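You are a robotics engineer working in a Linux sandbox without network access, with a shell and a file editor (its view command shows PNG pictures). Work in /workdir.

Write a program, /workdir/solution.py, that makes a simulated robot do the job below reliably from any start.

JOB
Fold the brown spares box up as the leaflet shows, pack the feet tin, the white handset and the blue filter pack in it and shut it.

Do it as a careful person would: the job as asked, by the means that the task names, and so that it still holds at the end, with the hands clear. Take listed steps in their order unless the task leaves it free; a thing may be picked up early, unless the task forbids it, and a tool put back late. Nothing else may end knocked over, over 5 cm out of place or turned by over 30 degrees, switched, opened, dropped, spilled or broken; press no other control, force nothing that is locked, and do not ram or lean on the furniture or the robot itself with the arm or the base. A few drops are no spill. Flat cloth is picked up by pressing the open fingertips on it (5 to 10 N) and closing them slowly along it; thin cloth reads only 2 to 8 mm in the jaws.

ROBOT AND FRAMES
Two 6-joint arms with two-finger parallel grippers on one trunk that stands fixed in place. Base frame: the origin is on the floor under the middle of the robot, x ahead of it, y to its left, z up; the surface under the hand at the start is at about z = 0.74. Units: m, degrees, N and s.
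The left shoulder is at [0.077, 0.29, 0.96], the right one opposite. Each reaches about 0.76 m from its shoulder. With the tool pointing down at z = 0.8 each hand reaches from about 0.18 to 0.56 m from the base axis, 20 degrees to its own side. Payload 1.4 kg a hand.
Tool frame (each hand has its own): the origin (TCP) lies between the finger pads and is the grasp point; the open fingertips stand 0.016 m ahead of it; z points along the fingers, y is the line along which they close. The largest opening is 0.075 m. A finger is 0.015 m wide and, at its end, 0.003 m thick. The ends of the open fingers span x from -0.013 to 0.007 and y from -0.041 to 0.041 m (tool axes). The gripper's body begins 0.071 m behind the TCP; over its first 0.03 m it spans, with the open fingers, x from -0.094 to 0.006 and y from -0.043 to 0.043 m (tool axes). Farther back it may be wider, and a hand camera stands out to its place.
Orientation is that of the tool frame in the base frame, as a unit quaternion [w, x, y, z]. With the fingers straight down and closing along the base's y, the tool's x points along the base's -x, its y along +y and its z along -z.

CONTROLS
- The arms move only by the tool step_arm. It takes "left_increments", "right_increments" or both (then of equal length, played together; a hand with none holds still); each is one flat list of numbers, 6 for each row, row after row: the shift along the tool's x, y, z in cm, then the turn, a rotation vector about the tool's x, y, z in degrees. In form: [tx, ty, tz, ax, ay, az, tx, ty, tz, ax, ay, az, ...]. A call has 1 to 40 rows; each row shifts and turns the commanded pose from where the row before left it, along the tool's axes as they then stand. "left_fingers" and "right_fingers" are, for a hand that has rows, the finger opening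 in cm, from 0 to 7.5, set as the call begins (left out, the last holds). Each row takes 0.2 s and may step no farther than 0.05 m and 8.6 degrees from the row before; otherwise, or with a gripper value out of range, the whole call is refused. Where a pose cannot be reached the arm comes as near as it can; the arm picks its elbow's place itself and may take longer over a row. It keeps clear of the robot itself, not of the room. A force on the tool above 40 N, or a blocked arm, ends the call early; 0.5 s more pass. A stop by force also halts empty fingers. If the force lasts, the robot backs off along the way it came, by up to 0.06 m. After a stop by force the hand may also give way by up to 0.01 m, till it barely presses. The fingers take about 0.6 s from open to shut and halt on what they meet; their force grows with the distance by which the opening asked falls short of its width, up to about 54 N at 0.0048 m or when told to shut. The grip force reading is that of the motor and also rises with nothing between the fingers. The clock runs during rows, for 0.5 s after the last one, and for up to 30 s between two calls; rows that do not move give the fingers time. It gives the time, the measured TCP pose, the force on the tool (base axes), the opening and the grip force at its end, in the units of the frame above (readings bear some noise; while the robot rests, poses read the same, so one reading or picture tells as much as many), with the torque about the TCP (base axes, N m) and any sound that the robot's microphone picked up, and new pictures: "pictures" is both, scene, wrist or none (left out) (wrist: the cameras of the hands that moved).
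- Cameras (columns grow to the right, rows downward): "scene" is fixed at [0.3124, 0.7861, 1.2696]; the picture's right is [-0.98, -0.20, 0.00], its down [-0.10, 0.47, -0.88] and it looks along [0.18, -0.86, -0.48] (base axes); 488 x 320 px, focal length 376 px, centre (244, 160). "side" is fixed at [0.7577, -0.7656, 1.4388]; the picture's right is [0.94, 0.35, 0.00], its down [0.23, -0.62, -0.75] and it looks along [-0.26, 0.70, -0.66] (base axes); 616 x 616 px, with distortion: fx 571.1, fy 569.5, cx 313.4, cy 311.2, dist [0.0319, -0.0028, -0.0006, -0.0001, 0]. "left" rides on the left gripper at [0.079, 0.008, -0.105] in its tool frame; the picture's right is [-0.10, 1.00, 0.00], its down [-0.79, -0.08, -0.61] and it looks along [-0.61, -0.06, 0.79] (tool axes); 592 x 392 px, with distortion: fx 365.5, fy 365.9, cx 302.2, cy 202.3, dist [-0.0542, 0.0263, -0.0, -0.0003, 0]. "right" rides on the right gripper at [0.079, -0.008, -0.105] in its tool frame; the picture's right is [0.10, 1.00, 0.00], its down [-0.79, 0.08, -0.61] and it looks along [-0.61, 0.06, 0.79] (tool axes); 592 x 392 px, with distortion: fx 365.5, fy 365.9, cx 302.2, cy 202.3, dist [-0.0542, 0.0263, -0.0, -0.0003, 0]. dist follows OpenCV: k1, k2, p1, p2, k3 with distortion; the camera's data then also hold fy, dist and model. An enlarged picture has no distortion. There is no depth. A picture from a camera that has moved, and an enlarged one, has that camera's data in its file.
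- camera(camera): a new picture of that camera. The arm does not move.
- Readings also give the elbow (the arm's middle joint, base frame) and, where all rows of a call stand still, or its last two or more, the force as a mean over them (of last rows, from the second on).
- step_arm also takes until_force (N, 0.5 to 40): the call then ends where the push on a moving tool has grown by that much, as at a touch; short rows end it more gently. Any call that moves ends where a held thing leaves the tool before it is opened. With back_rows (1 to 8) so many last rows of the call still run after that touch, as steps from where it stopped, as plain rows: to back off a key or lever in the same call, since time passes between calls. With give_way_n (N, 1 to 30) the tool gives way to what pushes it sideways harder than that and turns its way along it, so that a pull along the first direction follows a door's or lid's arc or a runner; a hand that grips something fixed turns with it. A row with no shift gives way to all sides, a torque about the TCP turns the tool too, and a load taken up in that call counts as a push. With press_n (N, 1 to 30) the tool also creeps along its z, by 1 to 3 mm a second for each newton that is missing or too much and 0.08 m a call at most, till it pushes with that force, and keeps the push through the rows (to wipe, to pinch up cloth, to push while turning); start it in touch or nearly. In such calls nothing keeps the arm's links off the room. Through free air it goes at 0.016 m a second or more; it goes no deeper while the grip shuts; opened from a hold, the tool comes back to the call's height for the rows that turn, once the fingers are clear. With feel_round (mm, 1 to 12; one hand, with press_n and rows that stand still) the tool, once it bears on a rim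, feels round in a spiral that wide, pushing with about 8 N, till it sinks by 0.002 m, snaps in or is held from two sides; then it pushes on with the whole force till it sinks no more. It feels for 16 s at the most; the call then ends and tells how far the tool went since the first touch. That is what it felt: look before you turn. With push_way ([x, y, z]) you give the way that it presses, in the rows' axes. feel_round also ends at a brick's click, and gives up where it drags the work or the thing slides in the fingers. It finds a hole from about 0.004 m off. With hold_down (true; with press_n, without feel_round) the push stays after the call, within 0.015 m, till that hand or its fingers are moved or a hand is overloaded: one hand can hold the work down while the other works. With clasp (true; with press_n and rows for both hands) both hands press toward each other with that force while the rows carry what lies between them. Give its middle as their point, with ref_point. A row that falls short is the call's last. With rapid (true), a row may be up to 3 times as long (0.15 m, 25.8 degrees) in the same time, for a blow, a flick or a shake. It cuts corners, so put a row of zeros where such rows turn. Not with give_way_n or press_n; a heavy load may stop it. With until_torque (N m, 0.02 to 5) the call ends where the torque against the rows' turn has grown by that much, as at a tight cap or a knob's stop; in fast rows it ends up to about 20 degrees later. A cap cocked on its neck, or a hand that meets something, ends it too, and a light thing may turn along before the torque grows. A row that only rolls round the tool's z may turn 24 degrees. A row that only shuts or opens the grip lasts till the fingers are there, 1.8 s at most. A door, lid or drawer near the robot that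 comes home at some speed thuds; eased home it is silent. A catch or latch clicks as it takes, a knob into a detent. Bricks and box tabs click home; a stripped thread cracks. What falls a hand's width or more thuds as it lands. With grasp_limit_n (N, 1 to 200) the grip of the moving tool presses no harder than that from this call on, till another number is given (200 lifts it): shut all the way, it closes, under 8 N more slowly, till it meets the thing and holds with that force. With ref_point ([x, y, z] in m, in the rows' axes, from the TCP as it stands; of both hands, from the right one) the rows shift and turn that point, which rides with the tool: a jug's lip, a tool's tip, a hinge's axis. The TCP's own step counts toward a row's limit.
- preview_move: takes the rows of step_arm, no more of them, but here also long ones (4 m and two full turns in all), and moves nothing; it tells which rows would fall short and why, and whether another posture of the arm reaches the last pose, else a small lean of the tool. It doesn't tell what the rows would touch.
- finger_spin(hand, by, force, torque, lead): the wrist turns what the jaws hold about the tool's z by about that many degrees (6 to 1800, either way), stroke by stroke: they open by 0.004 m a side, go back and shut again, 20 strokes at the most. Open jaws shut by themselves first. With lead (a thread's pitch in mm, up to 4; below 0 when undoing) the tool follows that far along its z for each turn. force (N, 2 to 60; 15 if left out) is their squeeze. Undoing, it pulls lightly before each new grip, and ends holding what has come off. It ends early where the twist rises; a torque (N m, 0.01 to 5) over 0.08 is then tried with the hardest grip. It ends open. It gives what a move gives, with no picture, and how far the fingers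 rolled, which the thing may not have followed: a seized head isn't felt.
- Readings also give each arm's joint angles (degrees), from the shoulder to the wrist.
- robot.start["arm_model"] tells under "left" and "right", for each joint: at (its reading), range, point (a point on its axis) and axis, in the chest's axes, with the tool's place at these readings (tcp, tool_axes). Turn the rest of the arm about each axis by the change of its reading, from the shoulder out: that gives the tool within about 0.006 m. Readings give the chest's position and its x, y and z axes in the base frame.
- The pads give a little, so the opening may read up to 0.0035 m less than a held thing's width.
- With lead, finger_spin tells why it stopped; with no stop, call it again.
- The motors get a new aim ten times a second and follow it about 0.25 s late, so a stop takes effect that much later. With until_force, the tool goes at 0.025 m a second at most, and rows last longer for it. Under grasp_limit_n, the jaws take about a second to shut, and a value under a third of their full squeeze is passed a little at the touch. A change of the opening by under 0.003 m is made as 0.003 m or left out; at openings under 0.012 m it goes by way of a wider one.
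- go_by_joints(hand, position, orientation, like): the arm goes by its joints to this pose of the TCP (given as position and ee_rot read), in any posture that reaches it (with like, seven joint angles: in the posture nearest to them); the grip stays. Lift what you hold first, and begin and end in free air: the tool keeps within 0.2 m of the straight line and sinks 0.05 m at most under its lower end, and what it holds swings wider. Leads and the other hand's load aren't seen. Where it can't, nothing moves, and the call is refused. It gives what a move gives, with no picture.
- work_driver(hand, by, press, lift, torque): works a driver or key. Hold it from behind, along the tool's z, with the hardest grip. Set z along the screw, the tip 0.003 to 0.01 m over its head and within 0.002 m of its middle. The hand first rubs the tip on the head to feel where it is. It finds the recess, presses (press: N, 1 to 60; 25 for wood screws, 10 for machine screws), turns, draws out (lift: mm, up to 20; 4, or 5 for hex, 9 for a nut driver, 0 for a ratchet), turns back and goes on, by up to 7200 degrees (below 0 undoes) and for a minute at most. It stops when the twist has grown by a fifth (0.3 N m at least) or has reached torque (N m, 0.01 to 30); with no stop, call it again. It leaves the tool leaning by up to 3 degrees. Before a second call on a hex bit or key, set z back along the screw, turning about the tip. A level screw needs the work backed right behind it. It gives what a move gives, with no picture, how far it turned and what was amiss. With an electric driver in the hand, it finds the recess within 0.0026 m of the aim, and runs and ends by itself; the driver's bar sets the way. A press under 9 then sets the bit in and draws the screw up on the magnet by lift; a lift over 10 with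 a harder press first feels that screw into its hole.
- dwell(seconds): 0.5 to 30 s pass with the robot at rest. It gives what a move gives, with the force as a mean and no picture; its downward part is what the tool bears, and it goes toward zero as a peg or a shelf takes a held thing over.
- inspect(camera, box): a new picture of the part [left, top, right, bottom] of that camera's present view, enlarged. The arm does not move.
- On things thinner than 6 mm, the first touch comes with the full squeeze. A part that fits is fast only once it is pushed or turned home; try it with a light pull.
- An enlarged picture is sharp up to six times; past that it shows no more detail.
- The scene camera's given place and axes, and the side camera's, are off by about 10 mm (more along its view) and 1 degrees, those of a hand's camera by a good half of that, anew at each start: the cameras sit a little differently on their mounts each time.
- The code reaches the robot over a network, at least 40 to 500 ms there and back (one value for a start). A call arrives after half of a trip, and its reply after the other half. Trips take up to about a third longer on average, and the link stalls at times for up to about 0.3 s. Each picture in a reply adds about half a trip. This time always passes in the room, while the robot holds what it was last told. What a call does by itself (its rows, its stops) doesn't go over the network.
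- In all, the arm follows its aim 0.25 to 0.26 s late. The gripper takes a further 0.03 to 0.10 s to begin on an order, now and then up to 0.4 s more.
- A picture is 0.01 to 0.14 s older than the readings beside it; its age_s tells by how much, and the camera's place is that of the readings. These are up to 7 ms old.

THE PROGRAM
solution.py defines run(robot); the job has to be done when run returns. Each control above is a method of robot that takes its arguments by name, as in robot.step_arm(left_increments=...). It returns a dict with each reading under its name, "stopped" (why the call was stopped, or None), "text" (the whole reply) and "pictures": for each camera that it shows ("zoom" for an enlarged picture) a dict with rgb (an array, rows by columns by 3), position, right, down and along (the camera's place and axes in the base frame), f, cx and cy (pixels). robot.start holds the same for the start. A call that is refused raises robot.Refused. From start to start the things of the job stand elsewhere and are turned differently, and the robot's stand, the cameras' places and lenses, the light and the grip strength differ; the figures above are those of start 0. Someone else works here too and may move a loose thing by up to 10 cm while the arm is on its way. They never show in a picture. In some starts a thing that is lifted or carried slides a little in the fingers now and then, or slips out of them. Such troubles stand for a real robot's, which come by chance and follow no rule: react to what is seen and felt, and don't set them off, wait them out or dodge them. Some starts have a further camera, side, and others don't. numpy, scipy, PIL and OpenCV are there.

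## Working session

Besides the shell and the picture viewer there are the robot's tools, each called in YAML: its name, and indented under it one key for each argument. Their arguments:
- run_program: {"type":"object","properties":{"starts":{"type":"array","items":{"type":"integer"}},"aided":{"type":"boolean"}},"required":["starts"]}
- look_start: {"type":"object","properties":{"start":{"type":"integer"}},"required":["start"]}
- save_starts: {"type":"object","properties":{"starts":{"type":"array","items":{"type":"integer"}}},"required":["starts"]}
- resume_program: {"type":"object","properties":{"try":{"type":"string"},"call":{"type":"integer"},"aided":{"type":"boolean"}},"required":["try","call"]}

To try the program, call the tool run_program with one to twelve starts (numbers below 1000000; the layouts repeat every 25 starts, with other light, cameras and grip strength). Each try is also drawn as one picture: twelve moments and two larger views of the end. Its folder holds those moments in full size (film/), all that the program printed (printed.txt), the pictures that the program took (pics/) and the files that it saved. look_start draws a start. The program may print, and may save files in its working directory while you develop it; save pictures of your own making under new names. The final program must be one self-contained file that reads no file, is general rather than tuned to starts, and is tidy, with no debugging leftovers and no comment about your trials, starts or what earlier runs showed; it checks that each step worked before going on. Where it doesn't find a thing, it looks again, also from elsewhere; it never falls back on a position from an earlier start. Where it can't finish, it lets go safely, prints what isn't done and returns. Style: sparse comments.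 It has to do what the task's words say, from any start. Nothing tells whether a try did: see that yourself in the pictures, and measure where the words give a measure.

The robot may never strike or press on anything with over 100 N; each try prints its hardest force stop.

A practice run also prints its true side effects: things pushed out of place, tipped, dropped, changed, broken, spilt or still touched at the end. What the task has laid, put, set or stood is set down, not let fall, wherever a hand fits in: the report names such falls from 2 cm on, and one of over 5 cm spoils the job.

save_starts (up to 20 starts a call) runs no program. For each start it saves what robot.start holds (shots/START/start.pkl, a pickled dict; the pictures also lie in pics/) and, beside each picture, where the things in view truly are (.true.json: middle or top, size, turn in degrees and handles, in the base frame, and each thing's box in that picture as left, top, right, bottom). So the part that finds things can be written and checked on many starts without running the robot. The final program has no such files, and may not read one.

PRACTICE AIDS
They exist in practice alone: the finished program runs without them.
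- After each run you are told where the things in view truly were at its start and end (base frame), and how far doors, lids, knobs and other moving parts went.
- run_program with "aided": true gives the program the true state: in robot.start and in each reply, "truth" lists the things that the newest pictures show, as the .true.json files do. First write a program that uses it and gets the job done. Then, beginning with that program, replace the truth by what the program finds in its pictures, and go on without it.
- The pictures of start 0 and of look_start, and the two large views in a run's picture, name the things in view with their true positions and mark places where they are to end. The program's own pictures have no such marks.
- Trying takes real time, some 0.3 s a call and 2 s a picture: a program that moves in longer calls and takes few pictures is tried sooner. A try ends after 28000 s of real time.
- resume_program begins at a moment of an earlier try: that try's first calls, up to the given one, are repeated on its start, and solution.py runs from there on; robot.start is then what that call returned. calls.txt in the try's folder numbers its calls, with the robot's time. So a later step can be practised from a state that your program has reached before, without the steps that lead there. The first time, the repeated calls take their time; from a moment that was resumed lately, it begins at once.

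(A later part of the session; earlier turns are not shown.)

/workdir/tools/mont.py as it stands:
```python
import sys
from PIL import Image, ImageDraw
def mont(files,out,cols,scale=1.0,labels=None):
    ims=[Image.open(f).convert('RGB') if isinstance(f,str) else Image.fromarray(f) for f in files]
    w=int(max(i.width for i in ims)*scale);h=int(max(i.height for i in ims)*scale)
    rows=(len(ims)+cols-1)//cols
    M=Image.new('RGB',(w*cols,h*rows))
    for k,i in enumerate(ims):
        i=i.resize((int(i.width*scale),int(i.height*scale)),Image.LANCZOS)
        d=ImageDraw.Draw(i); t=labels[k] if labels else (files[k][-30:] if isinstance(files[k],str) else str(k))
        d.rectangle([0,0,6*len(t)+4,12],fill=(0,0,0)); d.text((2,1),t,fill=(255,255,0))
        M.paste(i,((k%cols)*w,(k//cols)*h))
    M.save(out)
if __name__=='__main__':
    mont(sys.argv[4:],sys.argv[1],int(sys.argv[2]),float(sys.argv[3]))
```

```bash
cd /workdir; sed -n 1,112p src/80_job.py; sed -n 120,200p src/75_order.py
```

```text
# ---------------------------------------------------------------- the job

class Job(Arranger):
    def fold_sides(self):
        angles = self.box.angles

        def lift(k):
            self.pinch(("side", k), WALL, (-40, 0, 40, 3), 135)

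        def set_upright(k):
            if angles["side", k] < 68 and self.retries % 2:
                lift(k)
            else:
                self.push_side(k, max(20 - 2.5 * self.retries, 15))

        for k in (FAR, NEAR):
            self.repeat("raising a side", lambda: lift(k), lambda: angles["side", k] > 50, [("side", k)], 14)
        for k in (FAR, NEAR):
            self.repeat("setting a side upright", lambda: set_upright(k), lambda: angles["side", k] > 82,
                        carried_by([("side", k)]), 5, lambda: angles["side", k] > 70)

    def fold_ear(self, k, end):
        angles, ear = self.box.angles, ("ear", k, end)
        least, top = (87, 182) if end == BACK else (82, 172)
        self.repeat("turning an ear in", lambda: self.sweep_ear(k, end, top + 7 * (self.retries + (k == FAR))),
                    lambda: angles[ear] > least, [("side", k), ear], 4, lambda: angles[ear] > least - 8, (80, 90))

    def fold_ears(self):
        for end in (BACK, FRONT):
            for k in (NEAR, FAR):
                self.fold_ear(k, end)

    def fold_front(self):
        angles, wall = self.box.angles, ["front", "ridge", "inner"]

        def turned():
            return sum(angles[name] for name in wall)

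        def lift():
            self.pinch("inner", INNER + RIDGE / 2, (-13, -12, -11, 3), 75, (14, 15, 16, 1), 20, [90])

        def crease():
            if turned() < 30 and self.retries % 2:
                lift()
            else:
                self.crease_ridge()

        self.repeat("lifting the inner wall's edge", lift, lambda: turned() > max(23 - self.retries, 16), ["inner"], 12)
        for k in (NEAR, FAR):
            self.repeat("setting a side upright", lambda: self.push_side(k),
                        lambda: angles["side", k] > 84, [("side", k)], 1, lambda: True)
        self.repeat("creasing the front wall's top", crease, lambda: turned() > 70, wall[:2], 7, hoped=(22, 46))
        self.repeat("locking the front wall", self.roll_front, lambda: angles["front"] > 68 and "click" in self.arms.heard,
                    wall, 5, lambda: angles["front"] > 78, (90, 90, 90))
        locked = wall + [name for k in (NEAR, FAR) for name in (("side", k), ("ear", k, FRONT))]
        angles.update(dict.fromkeys(locked, 89.5))
        self.attempt("spreading the sides", self.spread_sides)
        self.look()

    def crease_lid(self):
        angles = self.box.angles
        for k in (FAR, NEAR):
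            wing = "wing", k
            self.repeat("folding a wing of the lid", lambda: self.pinch(wing, WING, (200, 226, 252, 3), 170),
                        lambda: angles[wing] > 84, [wing], 16, lambda: angles[wing] > 76)
        self.repeat("folding the lid's flap", lambda: self.pinch("flap", FLAP, (-20, 0, 20, 3), 95, inside=30),
                    lambda: angles["flap"] > 26, ["flap"], 10, lambda: angles["flap"] > 18)

    def square_back_ears(self):
        """Nudges the back ears in if they have come to stand in the back wall's way."""
        ears = [("ear", k, BACK) for k in (NEAR, FAR)]
        self.look(ears)
        for ear in ears:
            for top in (104, 110 if self.tin.packed else 182):
                if self.box.angles[ear] < 85:
                    self.attempt("turning an ear in", self.sweep_ear, ear[1], BACK, top)
                    self.look(ears)

    def pack(self, thing):
        def slot():
            frame = self.box.frame
            return np.r_[frame.at(*thing.slot[:2])[:2], bearing(frame.axes[:, 0]) + thing.slot[2]]

        for tries in range(13):
            if tries:
                self.attempt(f"packing the {thing.name}", self.fetch, thing, slot(), True)
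                self.look()
            self.locate(thing)
            astray = cdist(thing.outline(), thing.outline(slot())).min(1).max()
            thing.packed = self.holds(thing) and astray < 0.011 + 0.003 * tries
            if thing.packed:
                return
        raise Failed(f"packing the {thing.name}")

    def pack_all(self):
        self.square_back_ears()
        for thing in self.things:
            self.settle()
            self.pack(thing)

    def close(self):
        angles, lid = self.box.angles, ["back", "lid", "flap"]

        def raise_back_wall():
            self.square_back_ears()
            self.raise_lid()

        self.repeat("raising the back wall", raise_back_wall, lambda: angles["back"] > 15, lid, hoped=(25, 0, 52))
        self.repeat("shutting the lid", self.shut_lid, lambda: angles["back"] + angles["lid"] > 174, lid, hoped=(89, 91, 88))
        return places[order[((room > 0.02) & (way > 0.02))[order]]]

    def draw_clear(self, thing):
        """Draws a thing to a free place, if possible by a way that widens as it goes."""
        rim, shares = [self.box.rim()], vec(0.2, 0.4, 0.6, 0.8)
        places, now = self.places_near(thing, thing.place[2:], rim), self.room_round(thing, [thing.place], rim)[0]
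        room = np.array([self.room_round(thing, thing.place + t * (places - thing.place), rim) for t in shares]).T
        for widening in (0.03, 0.0):
            free = (room > np.minimum(now - 0.004 + widening * shares, 0.02 * shares)).all(1)
            if free.any():
                return self.draw(thing, places[free][0])
        raise Hindered(f"there is no free way for the {thing.name}")

    def fetch(self, thing, place, into_box=False):
        """Carries a thing to a place; if it cannot be picked up where it lies, draws it clear instead."""
        misses = sum(np.linalg.norm(thing.place[:2] - spot) < 0.008 for spot in thing.tried_at)
        thing.tried_at.append(thing.place[:2].copy())
        if misses % 4 < 3 or self.holds(thing):
            try:
                return self.carry(thing, place, into_box)
            except Cramped:
                if self.holds(thing):
                    raise
        self.draw_clear(thing)

    def park(self, thing, taken):
        places = self.places_near(thing, (thing.place[2], 0), taken)
        if not len(places):
            raise Hindered(f"there is no free place for the {thing.name}")
        self.fetch(thing, places[0])

    def repeat(self, what, step, done, creases, tries=4, will_do=None, hoped=None):
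        """Does a step and looks, until it is done."""
        for self.retries in range(tries):
            if done():
                return
            self.settle(creases)
            self.attempt(what, step)
            self.look(creases, hoped)
        if not (will_do or done)():
            raise Failed(what)
```

```bash
cd /workdir; P=runs/072_start170/pics; python3 tools/mont.py /tmp/a.png 4 0.6 $P/065_left.png $P/066_left.png $P/074_left.png $P/075_left.png $P/076_left.png $P/089_left.png $P/090_left.png $P/100_left.png $P/101_left.png $P/106_left.png $P/107_left.png $P/108_left.png $P/120_left.png $P/121_left.png $P/131_left.png $P/132_left.png; P=runs/072_start171/pics; python3 tools/mont.py /tmp/b.png 3 0.8 $P/865_left.png $P/866_left.png $P/866_right.png $P/896_left.png $P/897_left.png $P/896_right.png $P/988_left.png $P/989_left.png $P/988_right.png; grep -n "def carry" -A62 src/*.py | cut -d- -f3- | cut -c1-170; grep -n "def locate" -A28 src/*.py | cut -d- -f3-; grep -n "def holds" -A8 src/*.py| cut -d- -f3-
```

```text
src/65_move.py:125:    def carry(self, thing, place, into_box=False):
        """Picks a thing up and sets it down at a place."""
        arms, width = self.arms, thing.size[1]
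        around, slack = self.standing_round(thing), 20 if self.holds(thing) else 5

        def grasp(c, at, floor=0.0):
            return thing.frame(at).pose(c.along, 0, 4 + floor + 0.5 * abs(c.tilt), c.heading, c.lean, c.tilt)

        def ends(c):
            here = thing.place * (1, 1, not thing.round) + (0, 0, c.spin)
            return grasp(c, here), grasp(c, place + (0, 0, c.turn), CARD * into_box)

        def hover(pose):
            return pose[0] + 0.02 * UP + pose[1] @ (0.022, 0, -0.08), pose[1]

        def stages(c):
            pick, put = ends(c)
            yield {c.hand: ([hover(pick), raised(pick, 0.1), pick, raised(put, 0.07), put], 75),
                   other(c.hand): ([RESTING[other(c.hand)]], 75)}
            yield room_for_fingers(around, pick, 75) + slack
            yield 15 + 3 * (40 - abs(c.lean)) if c.lean * cosd(c.heading) < 0 else 50
            if into_box:
                yield 2 * room_in_box(self.box.frame, put, width + 8) + 20

        turns = (dict(spin=(-180, 0, 180, 0), turn=(-180, 0, 180, 0), along=(0, 0, 0, 0), heading={0: 0}) if thing.round
                 else dict(spin={0: 0}, turn={0: 0, 180: 0}, along=(-5, 0, 5, 3), heading={0: 0, 180: 0}))
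        c = self.plan(stages, 5, hand={nearer_hand(thing.place): 0}, lean=(-40, 0, 40, 8), tilt=(-6, 0, 6, 5), **turns)
        hand = c.hand
        self.rest(other(hand))
        planned = thing.place.copy()
        if not thing.find(self.views_from({hand: hover(ends(c)[0])}), self.table, 0.02, 0.5):
            raise Hindered(f"the {thing.name} is not under the hand")
        if np.hypot(*(thing.place - planned)[:2]) > 0.013:
            raise Hindered(f"the {thing.name} has been moved")
        thing.place[2] = planned[2] + wrap(thing.place[2] - planned[2], 180)
        pick, put = ends(c)

        load = (thing.outline() - thing.size[2] / 1000 * UP - pick[0]) @ pick[1]
        over_cloth = self.table.at(self.table.off_cloth, np.linspace(pick[0], put[0])).min() < 0.04
        height = 0.115 if over_cloth else 0.072

        def check_grip():
            if abs(arms.opening(hand) - width + 1.5) > 5:
                raise Hindered(f"the {thing.name} is not in the jaws")

        def lower(pose):
            """Tells if the thing has come all the way down."""
            check_grip()
            self.go(hand, raised(pose, 0.06), raised(pose, 0.01), step=0.012, rest=0)
            self.go(hand, pose, (*pose[:2], vec(0, 0, -2, 0, 0, 0)), step=0.004)
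            return arms.pose(hand)[0][2] < pose[0][2] + 0.012

        def take(start, end):
            self.go(hand, raised(start, 0.025), raised(start, height), step=0.015)
            check_grip()
            arms.travel({hand: raised(end, height)}, load, preview=True)

        aimed = thing.place.copy()
        self.go(hand, raised(pick, 0.035), step=0.02, rest=2, pictures="wrist")
        if not thing.find(self.newest_views([hand]), self.table, 0.005, 0.45) and thing.doubts < 3:
            thing.doubts += 1
            thing.find(self.newest_views([hand]), self.table, 0.11)
            raise Hindered(f"the {thing.name} is no longer between the fingers")
src/60_work.py:130:    def locate(self, thing):
        """Looks for a thing where it last lay, then all over the table."""
        for turn in (0, -40, 40):
            if thing.place is not None:
                if thing.find(self.views_of(nearer_hand(thing.place), thing.place, 0.29, turn), self.table, 0.11):
                    return
            views = [view for hand, k in HANDS.items() for x, y in SEARCH
                     for view in self.views_of(hand, (x, k * y), 0.35, k * turn)]
            if thing.find(views, self.table):
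                return
        raise Failed(f"finding the {thing.name}")

    def plan(self, stages, least=-10, **ranges):
        choice = choose(self.arms, self.table.heaps, stages, ranges, self.rng, 25 + self.wariness)
        if choice.room < least:
            raise Cramped("the hands have no room there")
        return choice

    def plan_held(self, work, avoid=None, press=18, height=CARD, **ranges):
        """Plans the (poses, opening) of one hand while the other presses on the card."""
        frame = self.box.frame

        def stages(c):
            c.hold = frame.pose(c.hold_x, c.hold_y, height - 1, c.hold_heading, c.hold_lean_x, c.hold_lean_y,
                                push=(0, 0, -press))
            yield {c.hand: work(c), other(c.hand): ([c.hold], c.spread)}
            if abs(c.hold_y) < HALF:
                yield room_in_box(frame, c.hold, 0) + 14
            if avoid is not None:
src/65_move.py:93:    def holds(self, thing):
        return self.box.angles["front"] > 80 and np.abs(self.box.frame.local(thing.outline())[:, :2]).max() < HALF + 2

    def standing_round(self, thing):
        """Points on all else that stands up from the table."""
        points = np.concatenate([self.box.rim(), self.table.heaps]
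                                + [t.outline() for t in self.things if t is not thing and t.place is not None])
        return points[points[:, 2] > TABLE + 0.01]
```

View /tmp/a.png

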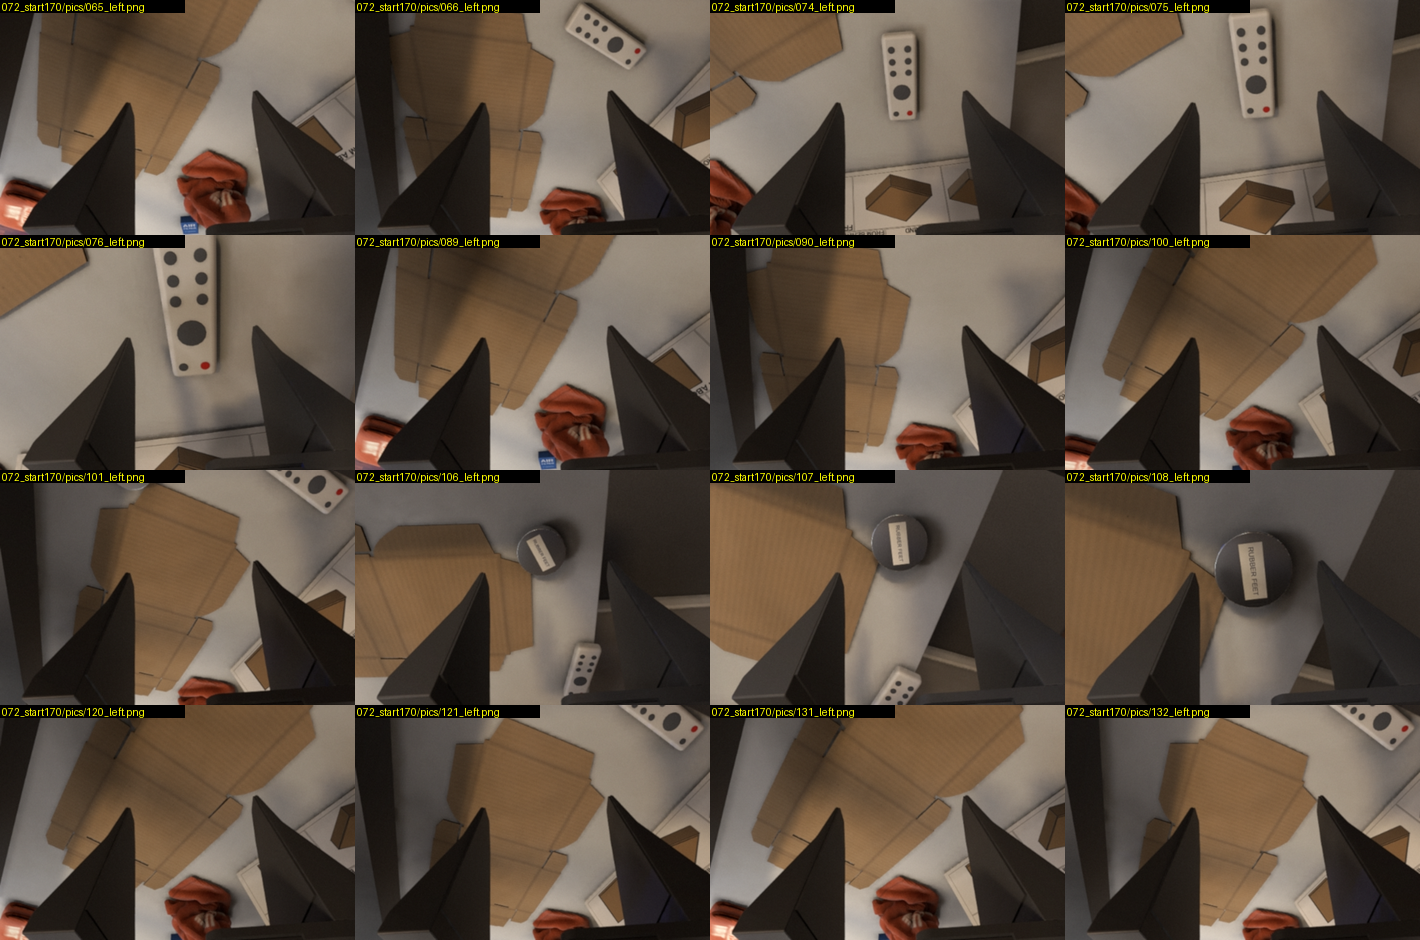

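View /tmp/b.png

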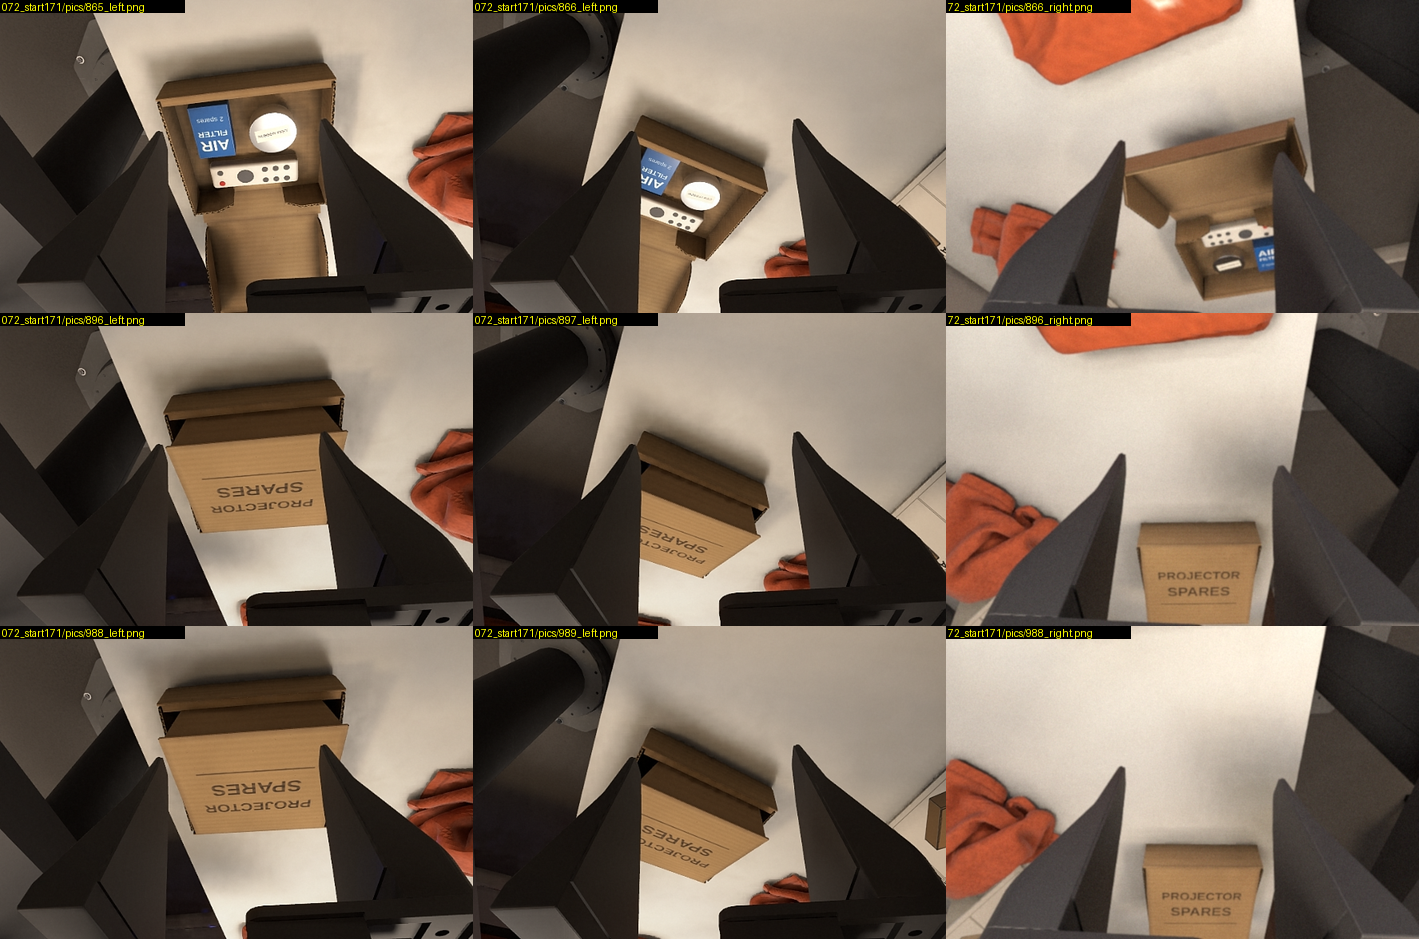

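```bash
cd /workdir; sed -n 1,74p src/55_table.py; grep -n "def survey" -A34 src/*.py | cut -d- -f3-; sed -n 186,215p src/65_move.py; cat tools/state.py | head -40; cat runs/072_start170/pics/108_left.json
```

```text
# ---------------------------------------------------------------- the table and the loose things

def level_grid(low, high, step, z):
    x, y = np.mgrid[low[0]:high[0]:step, low[1]:high[1]:step]
    return np.stack([x, y, np.full_like(x, z)], -1)


def spacing(grid):
    return grid[1, 0, 0] - grid[0, 0, 0]


def blur(image, spread):
    return cv2.GaussianBlur(image, (0, 0), spread)


def mosaic(views, points, seen_in):
    """The mean of what the views show at the points, by how sharply each sees them, and that weight."""
    total, weights = 0.0, 1e-6
    for view in views:
        eye = view.place()[0]
        clear = np.float32(view.sample(view.clear, view.pixels(points)) > 0.99)
        weight = clear * (0.3 * (eye[2] - TABLE) / ((points - eye) ** 2).sum(-1)) ** 2
        total, weights = total + weight * seen_in(view, points, clear), weights + weight
    return np.float32(total / weights), weights


def signed_distance(mask):
    outside, inside = (cv2.distanceTransform(np.uint8(m), cv2.DIST_L2, 5) for m in (~mask, mask))
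    return np.minimum(outside, 999) - inside


class Table:
    """A map of the table's top and of the cloth that lies about on it."""

    LOW, HIGH, CELL = vec(0.1, -0.65), vec(0.85, 0.6), 0.003

    def __init__(self, views):
        self.points = level_grid(self.LOW, self.HIGH, self.CELL, TABLE)
        light, _ = mosaic(views, self.points, lambda v, p, _: v.sample(v.colours, v.pixels(p))[..., 0])
        x, y = self.points[:, 0, 0], self.points[0, :, 1]
        profile = np.median(light[x < 0.45][:, np.abs(y) < 0.25], axis=1)
        self.edge = x[1 + np.argmax(profile[2:] - profile[:-2])]
        top, _ = mosaic(views, self.points, lambda v, p, _: v.sample(v.table + v.card + v.cloth, v.pixels(p)))
        top = cv2.morphologyEx(np.uint8(top > 0.6), cv2.MORPH_CLOSE, np.ones((25, 25))) > 0
        self.inland = self.CELL * signed_distance(~top | (x < self.edge)[:, None])
        self.cloth = np.zeros(top.shape, bool)
        self.update(views, True)

    def update(self, views, stirred):
        """Maps the cloth anew; it can have spread only to where it was stirred."""
        cloth, weight = mosaic(views, self.points, lambda v, p, _: v.sample(v.cloth, v.pixels(p + 0.007 * UP)))
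        cloth = np.uint8(np.where(weight > 0.1, (cloth > 0.75) & (self.cloth | stirred), self.cloth))
        outlines = cv2.findContours(cv2.morphologyEx(cloth, cv2.MORPH_OPEN, np.ones((3, 3))),
                                    cv2.RETR_EXTERNAL, cv2.CHAIN_APPROX_SIMPLE)[0]
        self.cloth = cv2.drawContours(0 * cloth, [o for o in outlines if cv2.contourArea(o) > 40], -1, 1, -1) > 0
        self.off_cloth = self.CELL * signed_distance(self.cloth)
        tops = (self.points + np.clip(0.015 - self.off_cloth, 0, 0.06)[..., None] * UP)[::5, ::5]
        self.heaps = tops[self.off_cloth[::5, ::5] < -0.008]

    def off(self, *groups):
        """A map of the distance from the convex hulls of groups of points."""
        covered = np.zeros(self.cloth.shape, np.uint8)
        for points in groups:
            cells = np.int32(((points[:, 1::-1] - self.LOW[::-1]) / self.CELL).round())
            cv2.fillConvexPoly(covered, cv2.convexHull(cells), 1)
        return self.CELL * signed_distance(covered > 0)

    def at(self, field, points):
        cells = np.clip(((points[..., :2] - self.LOW) / self.CELL).round(), 0, np.subtract(field.shape, 1))
        return field[tuple(np.moveaxis(cells.astype(int), -1, 0))]


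src/60_work.py:60:    def survey(self):
        """Finds the blank and calibrates both arms on its outline."""
        for _ in range(3):
            views = []
            for x, y, z, heading, lean, toward in SURVEY:
                views += self.views_from({hand: (vec(x, k * y, z), tool_axes(k * heading, lean, k * toward))
                                          for hand, k in HANDS.items()})
            for hand in HANDS:
                self.balances[hand] = camera_balance([view for view in views if view.hand == hand])
            for view in views:
                view.balance(*self.balances[view.hand])
            if self.box.discover(views, self.arms):
                break
        else:
            raise Failed("finding the flat box")
        self.table = Table(views)
        for thing in self.things:
            thing.find(views, self.table)
        return views

    def aim(self, hand, focus, heading, distance):
        """A pose that shows the focus in the upper part of the hand's picture, clear of the fingers."""
        def pose(c):
            R = tool_axes(c.heading, c.lean, bearing(focus - arm_base(hand)))
            return focus - R @ (c.distance * SIGHT + EYE), R

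        return pose(choose(self.arms, self.table.heaps,
                           lambda c: [{hand: ([pose(c)], 75)}, 1000 * (pose(c)[0][2] - TABLE) - 85],
                           dict(heading=(heading - 60, heading, heading + 60, 20), lean=(-30, 0, 45, 10),
                                distance=(distance - 0.05, distance, distance + 0.15, 10)), self.rng))

    def look(self, creases=(), hoped=None):
        """Finds the box again from both sides, measures these creases and notes what lies about."""
        box, before = self.box, (self.box.place, dict(self.box.angles))
        lid_up = "back" in creases or box.angles["back"] > 10
            thing.find(self.newest_views([hand]), self.table, 0.11)
            raise Hindered(f"the {thing.name} is no longer between the fingers")
        thing.place = aimed
        self.go(hand, pick, step=0.006)
        if arms.pose(hand)[0][2] > pick[0][2] + 0.008:
            raise Hindered(f"the fingers do not pass the {thing.name}")
        self.go(hand, pick, fingers=0, grasp_limit_n=thing.grip, rest=5)
        check_grip()
        try:
            take(pick, put)
        except Hindered:
            put = pick
        if not lower(put) and put is not pick:
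            take(put, pick)
            put = pick
            lower(put)
        if put is not pick:
            thing.place = place.copy()
        arms.bear(hand, NO_PUSH, fingers=width + 10, rest=3)
        self.go(hand, raised(put, 0.03), raised(put, 0.1), step=0.012, rest=0)
        if put is pick:
            raise Hindered(f"the place for the {thing.name} is out of reach")
exec(open('/workdir/tools/lib.py').read())
import zlib,traceback
def job(run,mark):
    m=pickle.loads(zlib.decompress(pickle.load(open(rdir(run)+'/marks.pkl','rb'))[mark]));log=getlog(run)
    class R:
        start=log[m['call']][2];Refused=KeyError
        def step_arm(s,**k): return dict(s.start,stopped=None)
        def go_by_joints(s,**k): return s.start
        def preview_move(s,**k): return dict(text='')
    J=Job(R());J.arms.__dict__.update(m['arms']);J.box.__dict__.update(m['box']);J.__dict__.update({k:v for k,v in m['job'].items() if k in('rng','retries','wariness','balances')})
    t=J.table=Table.__new__(Table);t.points=level_grid(t.LOW,t.HIGH,t.CELL,TABLE);t.edge,top,t.cloth=m['table'];t.inland=t.CELL*signed_distance(~top);t.update([],False)
    for th,p in zip(J.things,m['things']): th.place=p
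    return J
{"position": [0.2125, 0.3019, 0.9159], "right": [-0.3384, 0.9409, 0.0175], "down": [0.8868, 0.3127, 0.3403], "along": [0.3147, 0.1306, -0.9402], "f": 365.5, "cx": 302.2, "cy": 202.3, "fy": 365.9, "dist": [-0.0542, 0.0263, -0.0, -0.0003, 0], "model": "radial", "age_s": 0.104}
```

```bash
cd /workdir; grep -n "    def go" -A14 src/60_work.py | cut -d- -f2-; grep -n "    def move" -A62 src/*.py | cut -d- -f3- ; grep -n "^class View" -A16 src/*.py | cut -d- -f3-; sed -n 276,312p src/70_fold.py; grep -n "^HALF\|^CARD\|^WALL\|^LID\|^FLAP\|^TABLE" src/*.py
```

```text
165:    def go(self, hand, *poses, **options):
        self.arms.move({hand: list(poses)}, **options)

    def home_in(self, hand, pose, bias, **options):
        """Reaches a pose against a level spring by aiming beyond it; gives the bias that this took."""
        for tries in (2, 1, 0):
            self.go(hand, (pose[0] + bias, *pose[1:]), step=0.008, rest=2, **options)
            miss = pose[0] - self.arms.pose(hand)[0]
            if not tries or np.linalg.norm(miss[:2]) < 0.003:
                return bias
            bias = np.clip(bias + (0.9, 0.9, 0) * np.clip(miss, -0.007, 0.007), -0.016, 0.016)

    def squeeze(self, hand, opening, force=HARD):
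        self.go(hand, self.arms.standing(hand), fingers=opening, grasp_limit_n=force, rest=2)

src/20_motion.py:156:    def move(self, paths, step=0.03, turn=6.0, rest=1, fingers=None, **options):
        """Moves each hand through its waypoints (point, axes[, push]); the hands share the legs."""
        commands = {h: [] for h in paths}
        last = {h: self.standing(h) for h in paths}
        for i in range(max(len(w) for w in paths.values())):
            to = {h: (*w[min(i, len(w) - 1)], NO_PUSH)[:3] for h, w in paths.items()}
            n = int(max(max(np.linalg.norm(to[h][0] - last[h][0]) / step,
                            np.degrees(np.linalg.norm(log_rot(last[h][1].T @ to[h][1]))) / turn,
                            (np.linalg.norm(to[h][2][:3]) - np.linalg.norm(last[h][2][:3])) / 2.5)
                        for h in paths)) + 1
            for h in paths:
                for t in np.arange(1, n + 1) / n:
                    push = last[h][2] + t * (to[h][2] - last[h][2])
                    commands[h].append(self.lead(h, between(last[h], to[h], t), push))
            last = to
        self.goal.update(last)
        options.update({h + "_fingers": float(np.clip(fingers, 0, 75)) / 10
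                        for h in paths if fingers is not None})
        self.send({h: c + c[-1:] * rest for h, c in commands.items()}, **options)
src/50_sight.py:10:class View:
    """A picture from a hand's camera, with its colours taken relative to the table's."""

    def __init__(self, arms, hand, picture):
        self.arms, self.hand, self.q, self.way = arms, hand, arms.joints(hand), arms.way[hand].copy()
        self.cal = self.pose = None
        p, R = arms.read_pose(hand)
        axes = np.column_stack([picture[key] for key in ("right", "down", "along")])
        self.mount = R.T @ (picture["position"] - p), R.T @ axes
        self.focal = vec(picture["f"], picture.get("fy", picture["f"]))
        self.centre = vec(picture["cx"], picture["cy"]) - 0.5
        self.lens = picture.get("dist", np.zeros(5))
        red, green, blue = np.log(cv2.GaussianBlur(np.float32(picture["rgb"]), (0, 0), 0.8) + 6).T
        self.colours = np.stack([(red + green + blue) / 3, red - blue, 2 * green - red - blue]).T.copy()

    def table_colour(self):
        x, y = np.mgrid[0.3:0.65:0.005, -0.4:0.5:0.005]
            arms.bear(hand, -force * UP, rest=2)

    def plan_packed(self, work, avoid=None, press=16, **ranges):
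        """Plans work on the lid while the other hand holds the box down by the tin in it."""
        x, y, z = self.box.frame.local(self.tin.frame().at(0, 0, self.tin.size[2] + CARD))
        return self.plan_held(work, avoid, press, z, hold_x=(x - 2, x + 4, x + 10, 1), hold_y=(y - 10, y - 4, y + 2, 1),
                              hand={self.back_hand: 0}, **ranges)

    def raise_lid(self):
        """Sets the flap's crease, then lifts the lid by it, pulling so that the back wall folds."""
        frame, hand = self.box.frame, self.back_hand
        angle = self.box.angles["back"] + self.box.angles["lid"]
        first = np.clip(angle + self.box.angles["flap"] - 80, -30, 20)

        def pose(c, a, lean, beyond=18.0, pull=0.0, out=0.0):
            y, z = polar(WALL + LID, a) + polar(beyond, 90 + lean) + (HALF + out, CARD / 2)
            return frame.pose(c.x, y, z, 180, c.lean_x, lean, push=(0, *polar(pull, a + 11)))

        def work(c):
            return [raised(pose(c, angle, first, out=18), 0.07), pose(c, angle, first, out=18), pose(c, 0, 24),
                    pose(c, 45, 20), pose(c, c.top, c.last)], 40

        c = self.plan_packed(work, x=(-20, 0, 30, 2), top=(65, 82, 82, 8), last=(5, 15, 20, 2), lean_x=(-25, 0, 0, 4))
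        self.begin_held(c, raised(pose(c, angle, first, out=18), 0.07), 40)
        self.go(hand, pose(c, angle, first, out=18), step=0.015)
        self.go(hand, pose(c, angle, first), step=0.008, rest=0)
        self.go(hand, pose(c, angle, first), fingers=0, grasp_limit_n=20, rest=4)
        if not 1.2 < self.arms.opening(hand) < 8:
            raise Hindered("the jaws missed the flap")
        if angle < 10:
            self.go(hand, *[pose(c, 0, lean) for lean in np.linspace(first, 24, 5)], grasp_limit_n=HARD)
        self.go(hand, *[pose(c, a, np.interp(a, (0, 45, c.top), (24, 20, c.last)), pull=4)
                        for a in np.linspace(angle + 8, c.top, 8)], step=0.012, grasp_limit_n=25, holding=True)
        self.go(hand, pose(c, 60, 15), pose(c, 48, 12), pose(c, 36, 5), step=0.012)
        self.squeeze(hand, 44)
        self.go(hand, pose(c, 36, 5, 70), pose(c, 36, 5, 70, out=60), rest=0)

src/10_kin.py:9:TABLE = 0.74
src/40_box.py:7:HALF, WALL, RIDGE, INNER, LID, FLAP, WING = 86.5, 45.1, 6.7, 44.0, 163.0, 36.7, 36.8
src/40_box.py:8:CARD, EAR_HINGE, WING_HINGE = 3.0, 83.2, 82.1
```

```bash
cd /workdir; sed -n 24,100p src/50_sight.py; sed -n 95,128p src/60_work.py; grep -n "def lead" -A22 src/20_motion.py;  grep -n "def send" -A50 src/20_motion.py; cat tools/resume.py; cat exp/b1.py | head -70; cat tools/build.sh
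```

```text
    def table_colour(self):
        x, y = np.mgrid[0.3:0.65:0.005, -0.4:0.5:0.005]
        colours = self.sample(self.colours, self.pixels(np.stack([x, y, 0 * x + TABLE], -1)))
        colours = colours[colours[..., 0] > 0]
        return np.median(colours[colours[:, 0] >= np.percentile(colours[:, 0], 80)], axis=0)

    def balance(self, table_colour, fingers):
        self.colours -= np.float32(table_colour)
        light, warm, green = self.colours.transpose(2, 0, 1)
        self.brown = band(warm, 0.3, 0.75, 0.12) * band(green, -0.04, 0.2, 0.08) * band(light, -1.7, 1, 0.3)
        self.card = self.brown * band(light, -1.3, 1, 0.3)
        self.table = band(warm, -0.15, 0.14, 0.12) * band(light, -0.9, 1, 0.4)
        self.cloth = band(warm, 0.5, 9, 0.15) * band(green, -9, -0.25, 0.15)
        self.clear = cv2.fillPoly(np.ones_like(self.card), fingers, 0)
        self.card *= self.clear
        self.table *= self.clear

    def mind_floor(self, edge):
        """Beyond the table's edge, what is brown but dark is floor rather than card."""
        eye, axes = self.place()
        a, b, c = cross(vec(0, 1, 0), vec(edge, 0, TABLE) - eye) @ axes
        v, u = np.indices(self.card.shape)
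        beyond = a * (u - self.centre[0]) / self.focal[0] + b * (v - self.centre[1]) / self.focal[1] + c > 0
        self.card[beyond] *= band(self.colours[beyond, 0], -0.8, 1, 0.2)

    def place(self, cal=None):
        cal = self.arms.cal[self.hand] if cal is None else cal
        if cal is not self.cal:
            p, R = true_pose(self.hand, self.q, cal, self.way)
            self.cal = cal
            self.pose = p + R @ (self.mount[0] + cal[11:14]), R @ exp_rot(cal[14:17]) @ self.mount[1]
        return self.pose

    def project(self, seen):
        """Pixels of points given in the camera's axes."""
        k1, k2, p1, p2, k3 = self.lens
        x, y = np.moveaxis(seen[..., :2] / np.maximum(seen[..., 2:], 1e-3), -1, 0)
        r2 = np.minimum(x * x + y * y, 2)
        gain = 1 + r2 * (k1 + r2 * (k2 + r2 * k3)) + np.clip(2 * p1 * y + 2 * p2 * x, -0.1, 0.1)
        return np.stack([x * gain + p2 * r2, y * gain + p1 * r2], -1) * self.focal + self.centre

    def pixels(self, points):
        eye, axes = self.place()
        return self.project((points - eye) @ axes)

    @staticmethod
    def sample(image, pixels):
        grid = np.float32(np.clip(pixels, -9, 9999)).reshape(-1, pixels.shape[-2], 2)
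        if grid.size == 0:
            return np.zeros(pixels.shape[:-1] + image.shape[2:])
        values = cv2.remap(image, grid, None, cv2.INTER_LINEAR)
        return values.reshape(pixels.shape[:-1] + image.shape[2:])

    def outline(self, frame, shape, names=PANELS):
        """Points of the box's outline against the table, and the way out from each."""
        points, aside, outer, _ = shape.outline(frame.local(self.place()[0]), names)
        return frame.world(points[outer]), aside[outer] @ frame.axes.T

    def across(self, points, aside, offsets):
        """The pixels on lines across an edge, and the lines' directions."""
        pixels = self.pixels(points)
        normals = self.pixels(points + 0.001 * aside) - pixels
        normals /= np.linalg.norm(normals, axis=1, keepdims=True) + 1e-9
        return pixels[:, None] + offsets[:, None] * normals[:, None], normals

    def pull(self, frame, shape, names, reach):
        """Normal equations for the small motion that lays the outline on the edges seen near it."""
        points, aside = self.outline(frame, shape, names)
        offsets = np.arange(-reach - 3.0, reach + 3.1, 0.5)
        lines, normals = self.across(points, aside, offsets)
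        warm = self.sample(self.colours, lines)[..., 1]
        drop = (warm[:, 4:-8] - warm[:, 8:-4]) * (self.sample(self.card, lines)[:, :-12] > 0.3)
        drop *= self.sample(self.table, lines)[:, 12:] > 0.3
        best = np.argmax(drop * (1 - 0.2 * (offsets[6:-6] / reach) ** 2), axis=1)
        rows = np.nonzero((drop.max(1) > 0.12) & (best > 0) & (best < drop.shape[1] - 1))[0]
        a, b, c = (warm[rows, best[rows] + i + 4] - warm[rows, best[rows] + i + 8] for i in (-1, 0, 1))
        behind = 255 if lid_up else 200 if set(creases) & set(carried_by(["lid"])) else 120
        frame = box_frame(*np.clip(box.place[:2], (0.36, -0.2), (0.48, 0.2)), -box.mirror * np.pi / 2, box.mirror)
        packed = {thing: box.frame.local(thing.frame().origin) for thing in self.things if thing.packed}
        views = []
        for turn, shift, enough in ((0, 0.024, 0.75), (20, 0.16, 0.4), (-20, 0.16, 0.3)):
            for pair in (((-55, -95), (behind, 80 if lid_up else 50)), ((-150, -60), (265, 65))):
                views += self.views_from({hand: self.aim(hand, frame.at(0, y), box.mirror * (heading + turn), 0.35)
                                          for hand, (y, heading) in zip((self.front_hand, self.back_hand), pair)})
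            views = views[-4:] if turn < 0 else views
            box.place = before[0]
            box.angles.update(before[1])
            box.follow(views, creases, hoped, shift)
            if box.agreement(views) > enough:
                break
        else:
            raise Failed("finding the box again")
        for hand in HANDS:
            self.arms.anchor(hand)
        for thing, at in packed.items():
            thing.place[:2] = box.frame.world(at)[:2]
        for thing in self.things:
            if thing.place is not None:
                thing.find(views, self.table, 0.04 if thing.packed else 0.11, 0.76)
        return views

    def rest(self, hand):
        """Takes a hand out of the other's way."""
        if np.linalg.norm(self.arms.pose(hand)[0] - RESTING[hand][0]) > 0.02:
            self.arms.travel({hand: RESTING[hand]}, rest=0)

    def views_of(self, hand, spot, distance, turn=0.0):
        focus = vec(*spot[:2], TABLE)
        self.rest(other(hand))
        return self.views_from({hand: self.aim(hand, focus, bearing(focus - arm_base(hand)) + turn, distance)})
107:    def lead(self, hand, pose, push):
108-        """The command that makes the soft joints reach a pose and push with a force."""
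109-        q = motor_joints(hand, pose, self.cal[hand])
110-        nearest = true_pose(hand, np.clip(q, JOINT_LOW, JOINT_HIGH), self.cal[hand])
111-        if np.linalg.norm(nearest[0] - pose[0]) > 0.022:
112-            raise Hindered(f"a pose is out of the {hand} hand's reach")
113-        moving = np.abs(q - self.aimed[hand]) > 0.001
114-        self.leading[hand] = np.where(moving, np.sign(q - self.aimed[hand]), self.leading[hand])
115-        self.aimed[hand] = np.where(moving, q, self.aimed[hand])
116-        aim = (q + self.leading[hand] * (0.85 * friction_band(hand, q) + PLAY) - DROOP
117-               + joint_load(hand, q, push) * (1 / STIFFNESS + SAG))
118-        return chain(hand, np.clip(aim, JOINT_LOW + 0.03, JOINT_HIGH - 0.03))[2:]
119-
120-    def anchor(self, hand):
121-        """The command drifts as rows add up and is lost at a stop; this sets it afresh."""
122-        p, R = self.command[hand]
123-        try:
124-            self.reading = self.robot.go_by_joints(
125-                hand=hand, position=(p - R @ TIP).tolist(),
126-                orientation=np.roll(Rotation.from_matrix(R).as_quat(), 1).tolist(),
127-                like=list(self.reading[hand + "_joint angles"]))
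128-        except self.robot.Refused:
129-            return
58:    def send(self, commands, holding=False, preview=False, **options):
59-        """Plays equally long lists of commanded poses, split to fit the limits of a row.
60-
61-        Unless the jaws are meant to be holding something, it goes on when a panel leaves them.
62-        """
63-        rows = {h: [] for h in commands}
64-        ends = []
65-        last = {h: self.command[h] for h in commands}
66-        for i in range(len(next(iter(commands.values())))):
67-            parts = int(max(max(np.linalg.norm(c[i][0] - last[h][0]) / 0.045,
68-                                np.linalg.norm(log_rot(last[h][1].T @ c[i][1])) / 0.145)
69-                            for h, c in commands.items())) + 1
70-            first = dict(last)
71-            for k in range(1, parts + 1):
72-                for h, c in commands.items():
73-                    (p0, R0), (p, R) = last[h], between(first[h], c[i], k / parts)
74-                    shift = R0.T @ (p - R @ TIP - p0 + R0 @ TIP)
75-                    rows[h].append(np.r_[100 * shift, np.degrees(log_rot(R0.T @ R))])
76-                    last[h] = (p, R)
77-                ends.append(dict(last))
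78-        for i in range(0, len(ends), 40):
79-            before = {h: self.joints(h) for h in HANDS}
80-            call = {h + "_increments": np.ravel(r[i:i + 40]).tolist() for h, r in rows.items()}
81-            if preview and "fall short" in self.robot.preview_move(**call)["text"]:
82-                self.goal.update(dict.fromkeys(commands))
83-                raise Hindered("the way is out of reach")
84-            self.reading = self.robot.step_arm(**call, **options)
85-            self.heard += self.reading.get("heard") or ""
86-            self.command.update(ends[min(i + 40, len(ends)) - 1])
87-            for h in HANDS:
88-                self.way[h] = np.clip(self.way[h] + (self.joints(h) - before[h]) / PLAY, -1, 1)
89-                trail = solve_joints(h, *self.command[h]) - self.joints(h)
90-                sliding = np.abs(trail) > 0.6 * friction_band(h, self.joints(h))
91-                moved = np.abs(self.joints(h) - before[h]) > 0.003
92-                self.way[h] = np.where(sliding & moved, np.sign(trail), self.way[h])
93-            stop = self.reading["stopped"]
94-            why = stop or "".join(f"{key}: {text}" for key, text in self.reading.items() if "out of reach" in key)
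95-            if why:
96-                halted, aims = list(HANDS if stop else commands), dict(self.command)
97-                self.command.update({h: self.read_pose(h) for h in halted})
98-                self.adrift.update(halted)
99-                if holding or "left the tool" not in why:
100-                    self.goal.update(dict.fromkeys(halted))
101-                    raise Hindered(why)
102-                row = re.search(r"row (\d+)", why)
103-                remaining = ends[i + (int(row[1]) if row else 40):] + 2 * ends[-1:]
104-                self.send({h: [end.get(h, aims[h]) for end in remaining] for h in HANDS}, True, **options)
105-                return
106-
107-    def lead(self, hand, pose, push):
108-        """The command that makes the soft joints reach a pose and push with a force."""
import sys,glob,pickle,zlib
n=sys.argv[1].replace('.','_start');d=sorted(glob.glob('/workdir/runs/'+n+'*'*('_' not in n)))[-1];k=sys.argv[2]
m=pickle.load(open(d+'/marks.pkl','rb'))[int(k) if k.isdigit() else k]
print('STATE=',repr(m));print(d.split('/')[-1],'call',pickle.loads(zlib.decompress(m))['call'],file=sys.stderr)
def body(J):
    steps=dict(survey=J.survey,free=J.free_blank,sides=J.fold_sides,ears=J.fold_ears,front=J.fold_front,creased=J.crease_lid,packed=J.pack_all,shut=J.close)
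    names=list(steps);a,_,b=opt('STEPS','-').partition('-')
    for n in names[names.index(a or 'survey'):names.index(b or ('shut' if _ else a))+1]: steps[n]();J.mark(n)
#!/bin/bash
cd /workdir; cat src/[0-8]*.py exp/dev.py - > solution.py; python3 -m py_compile solution.py
```

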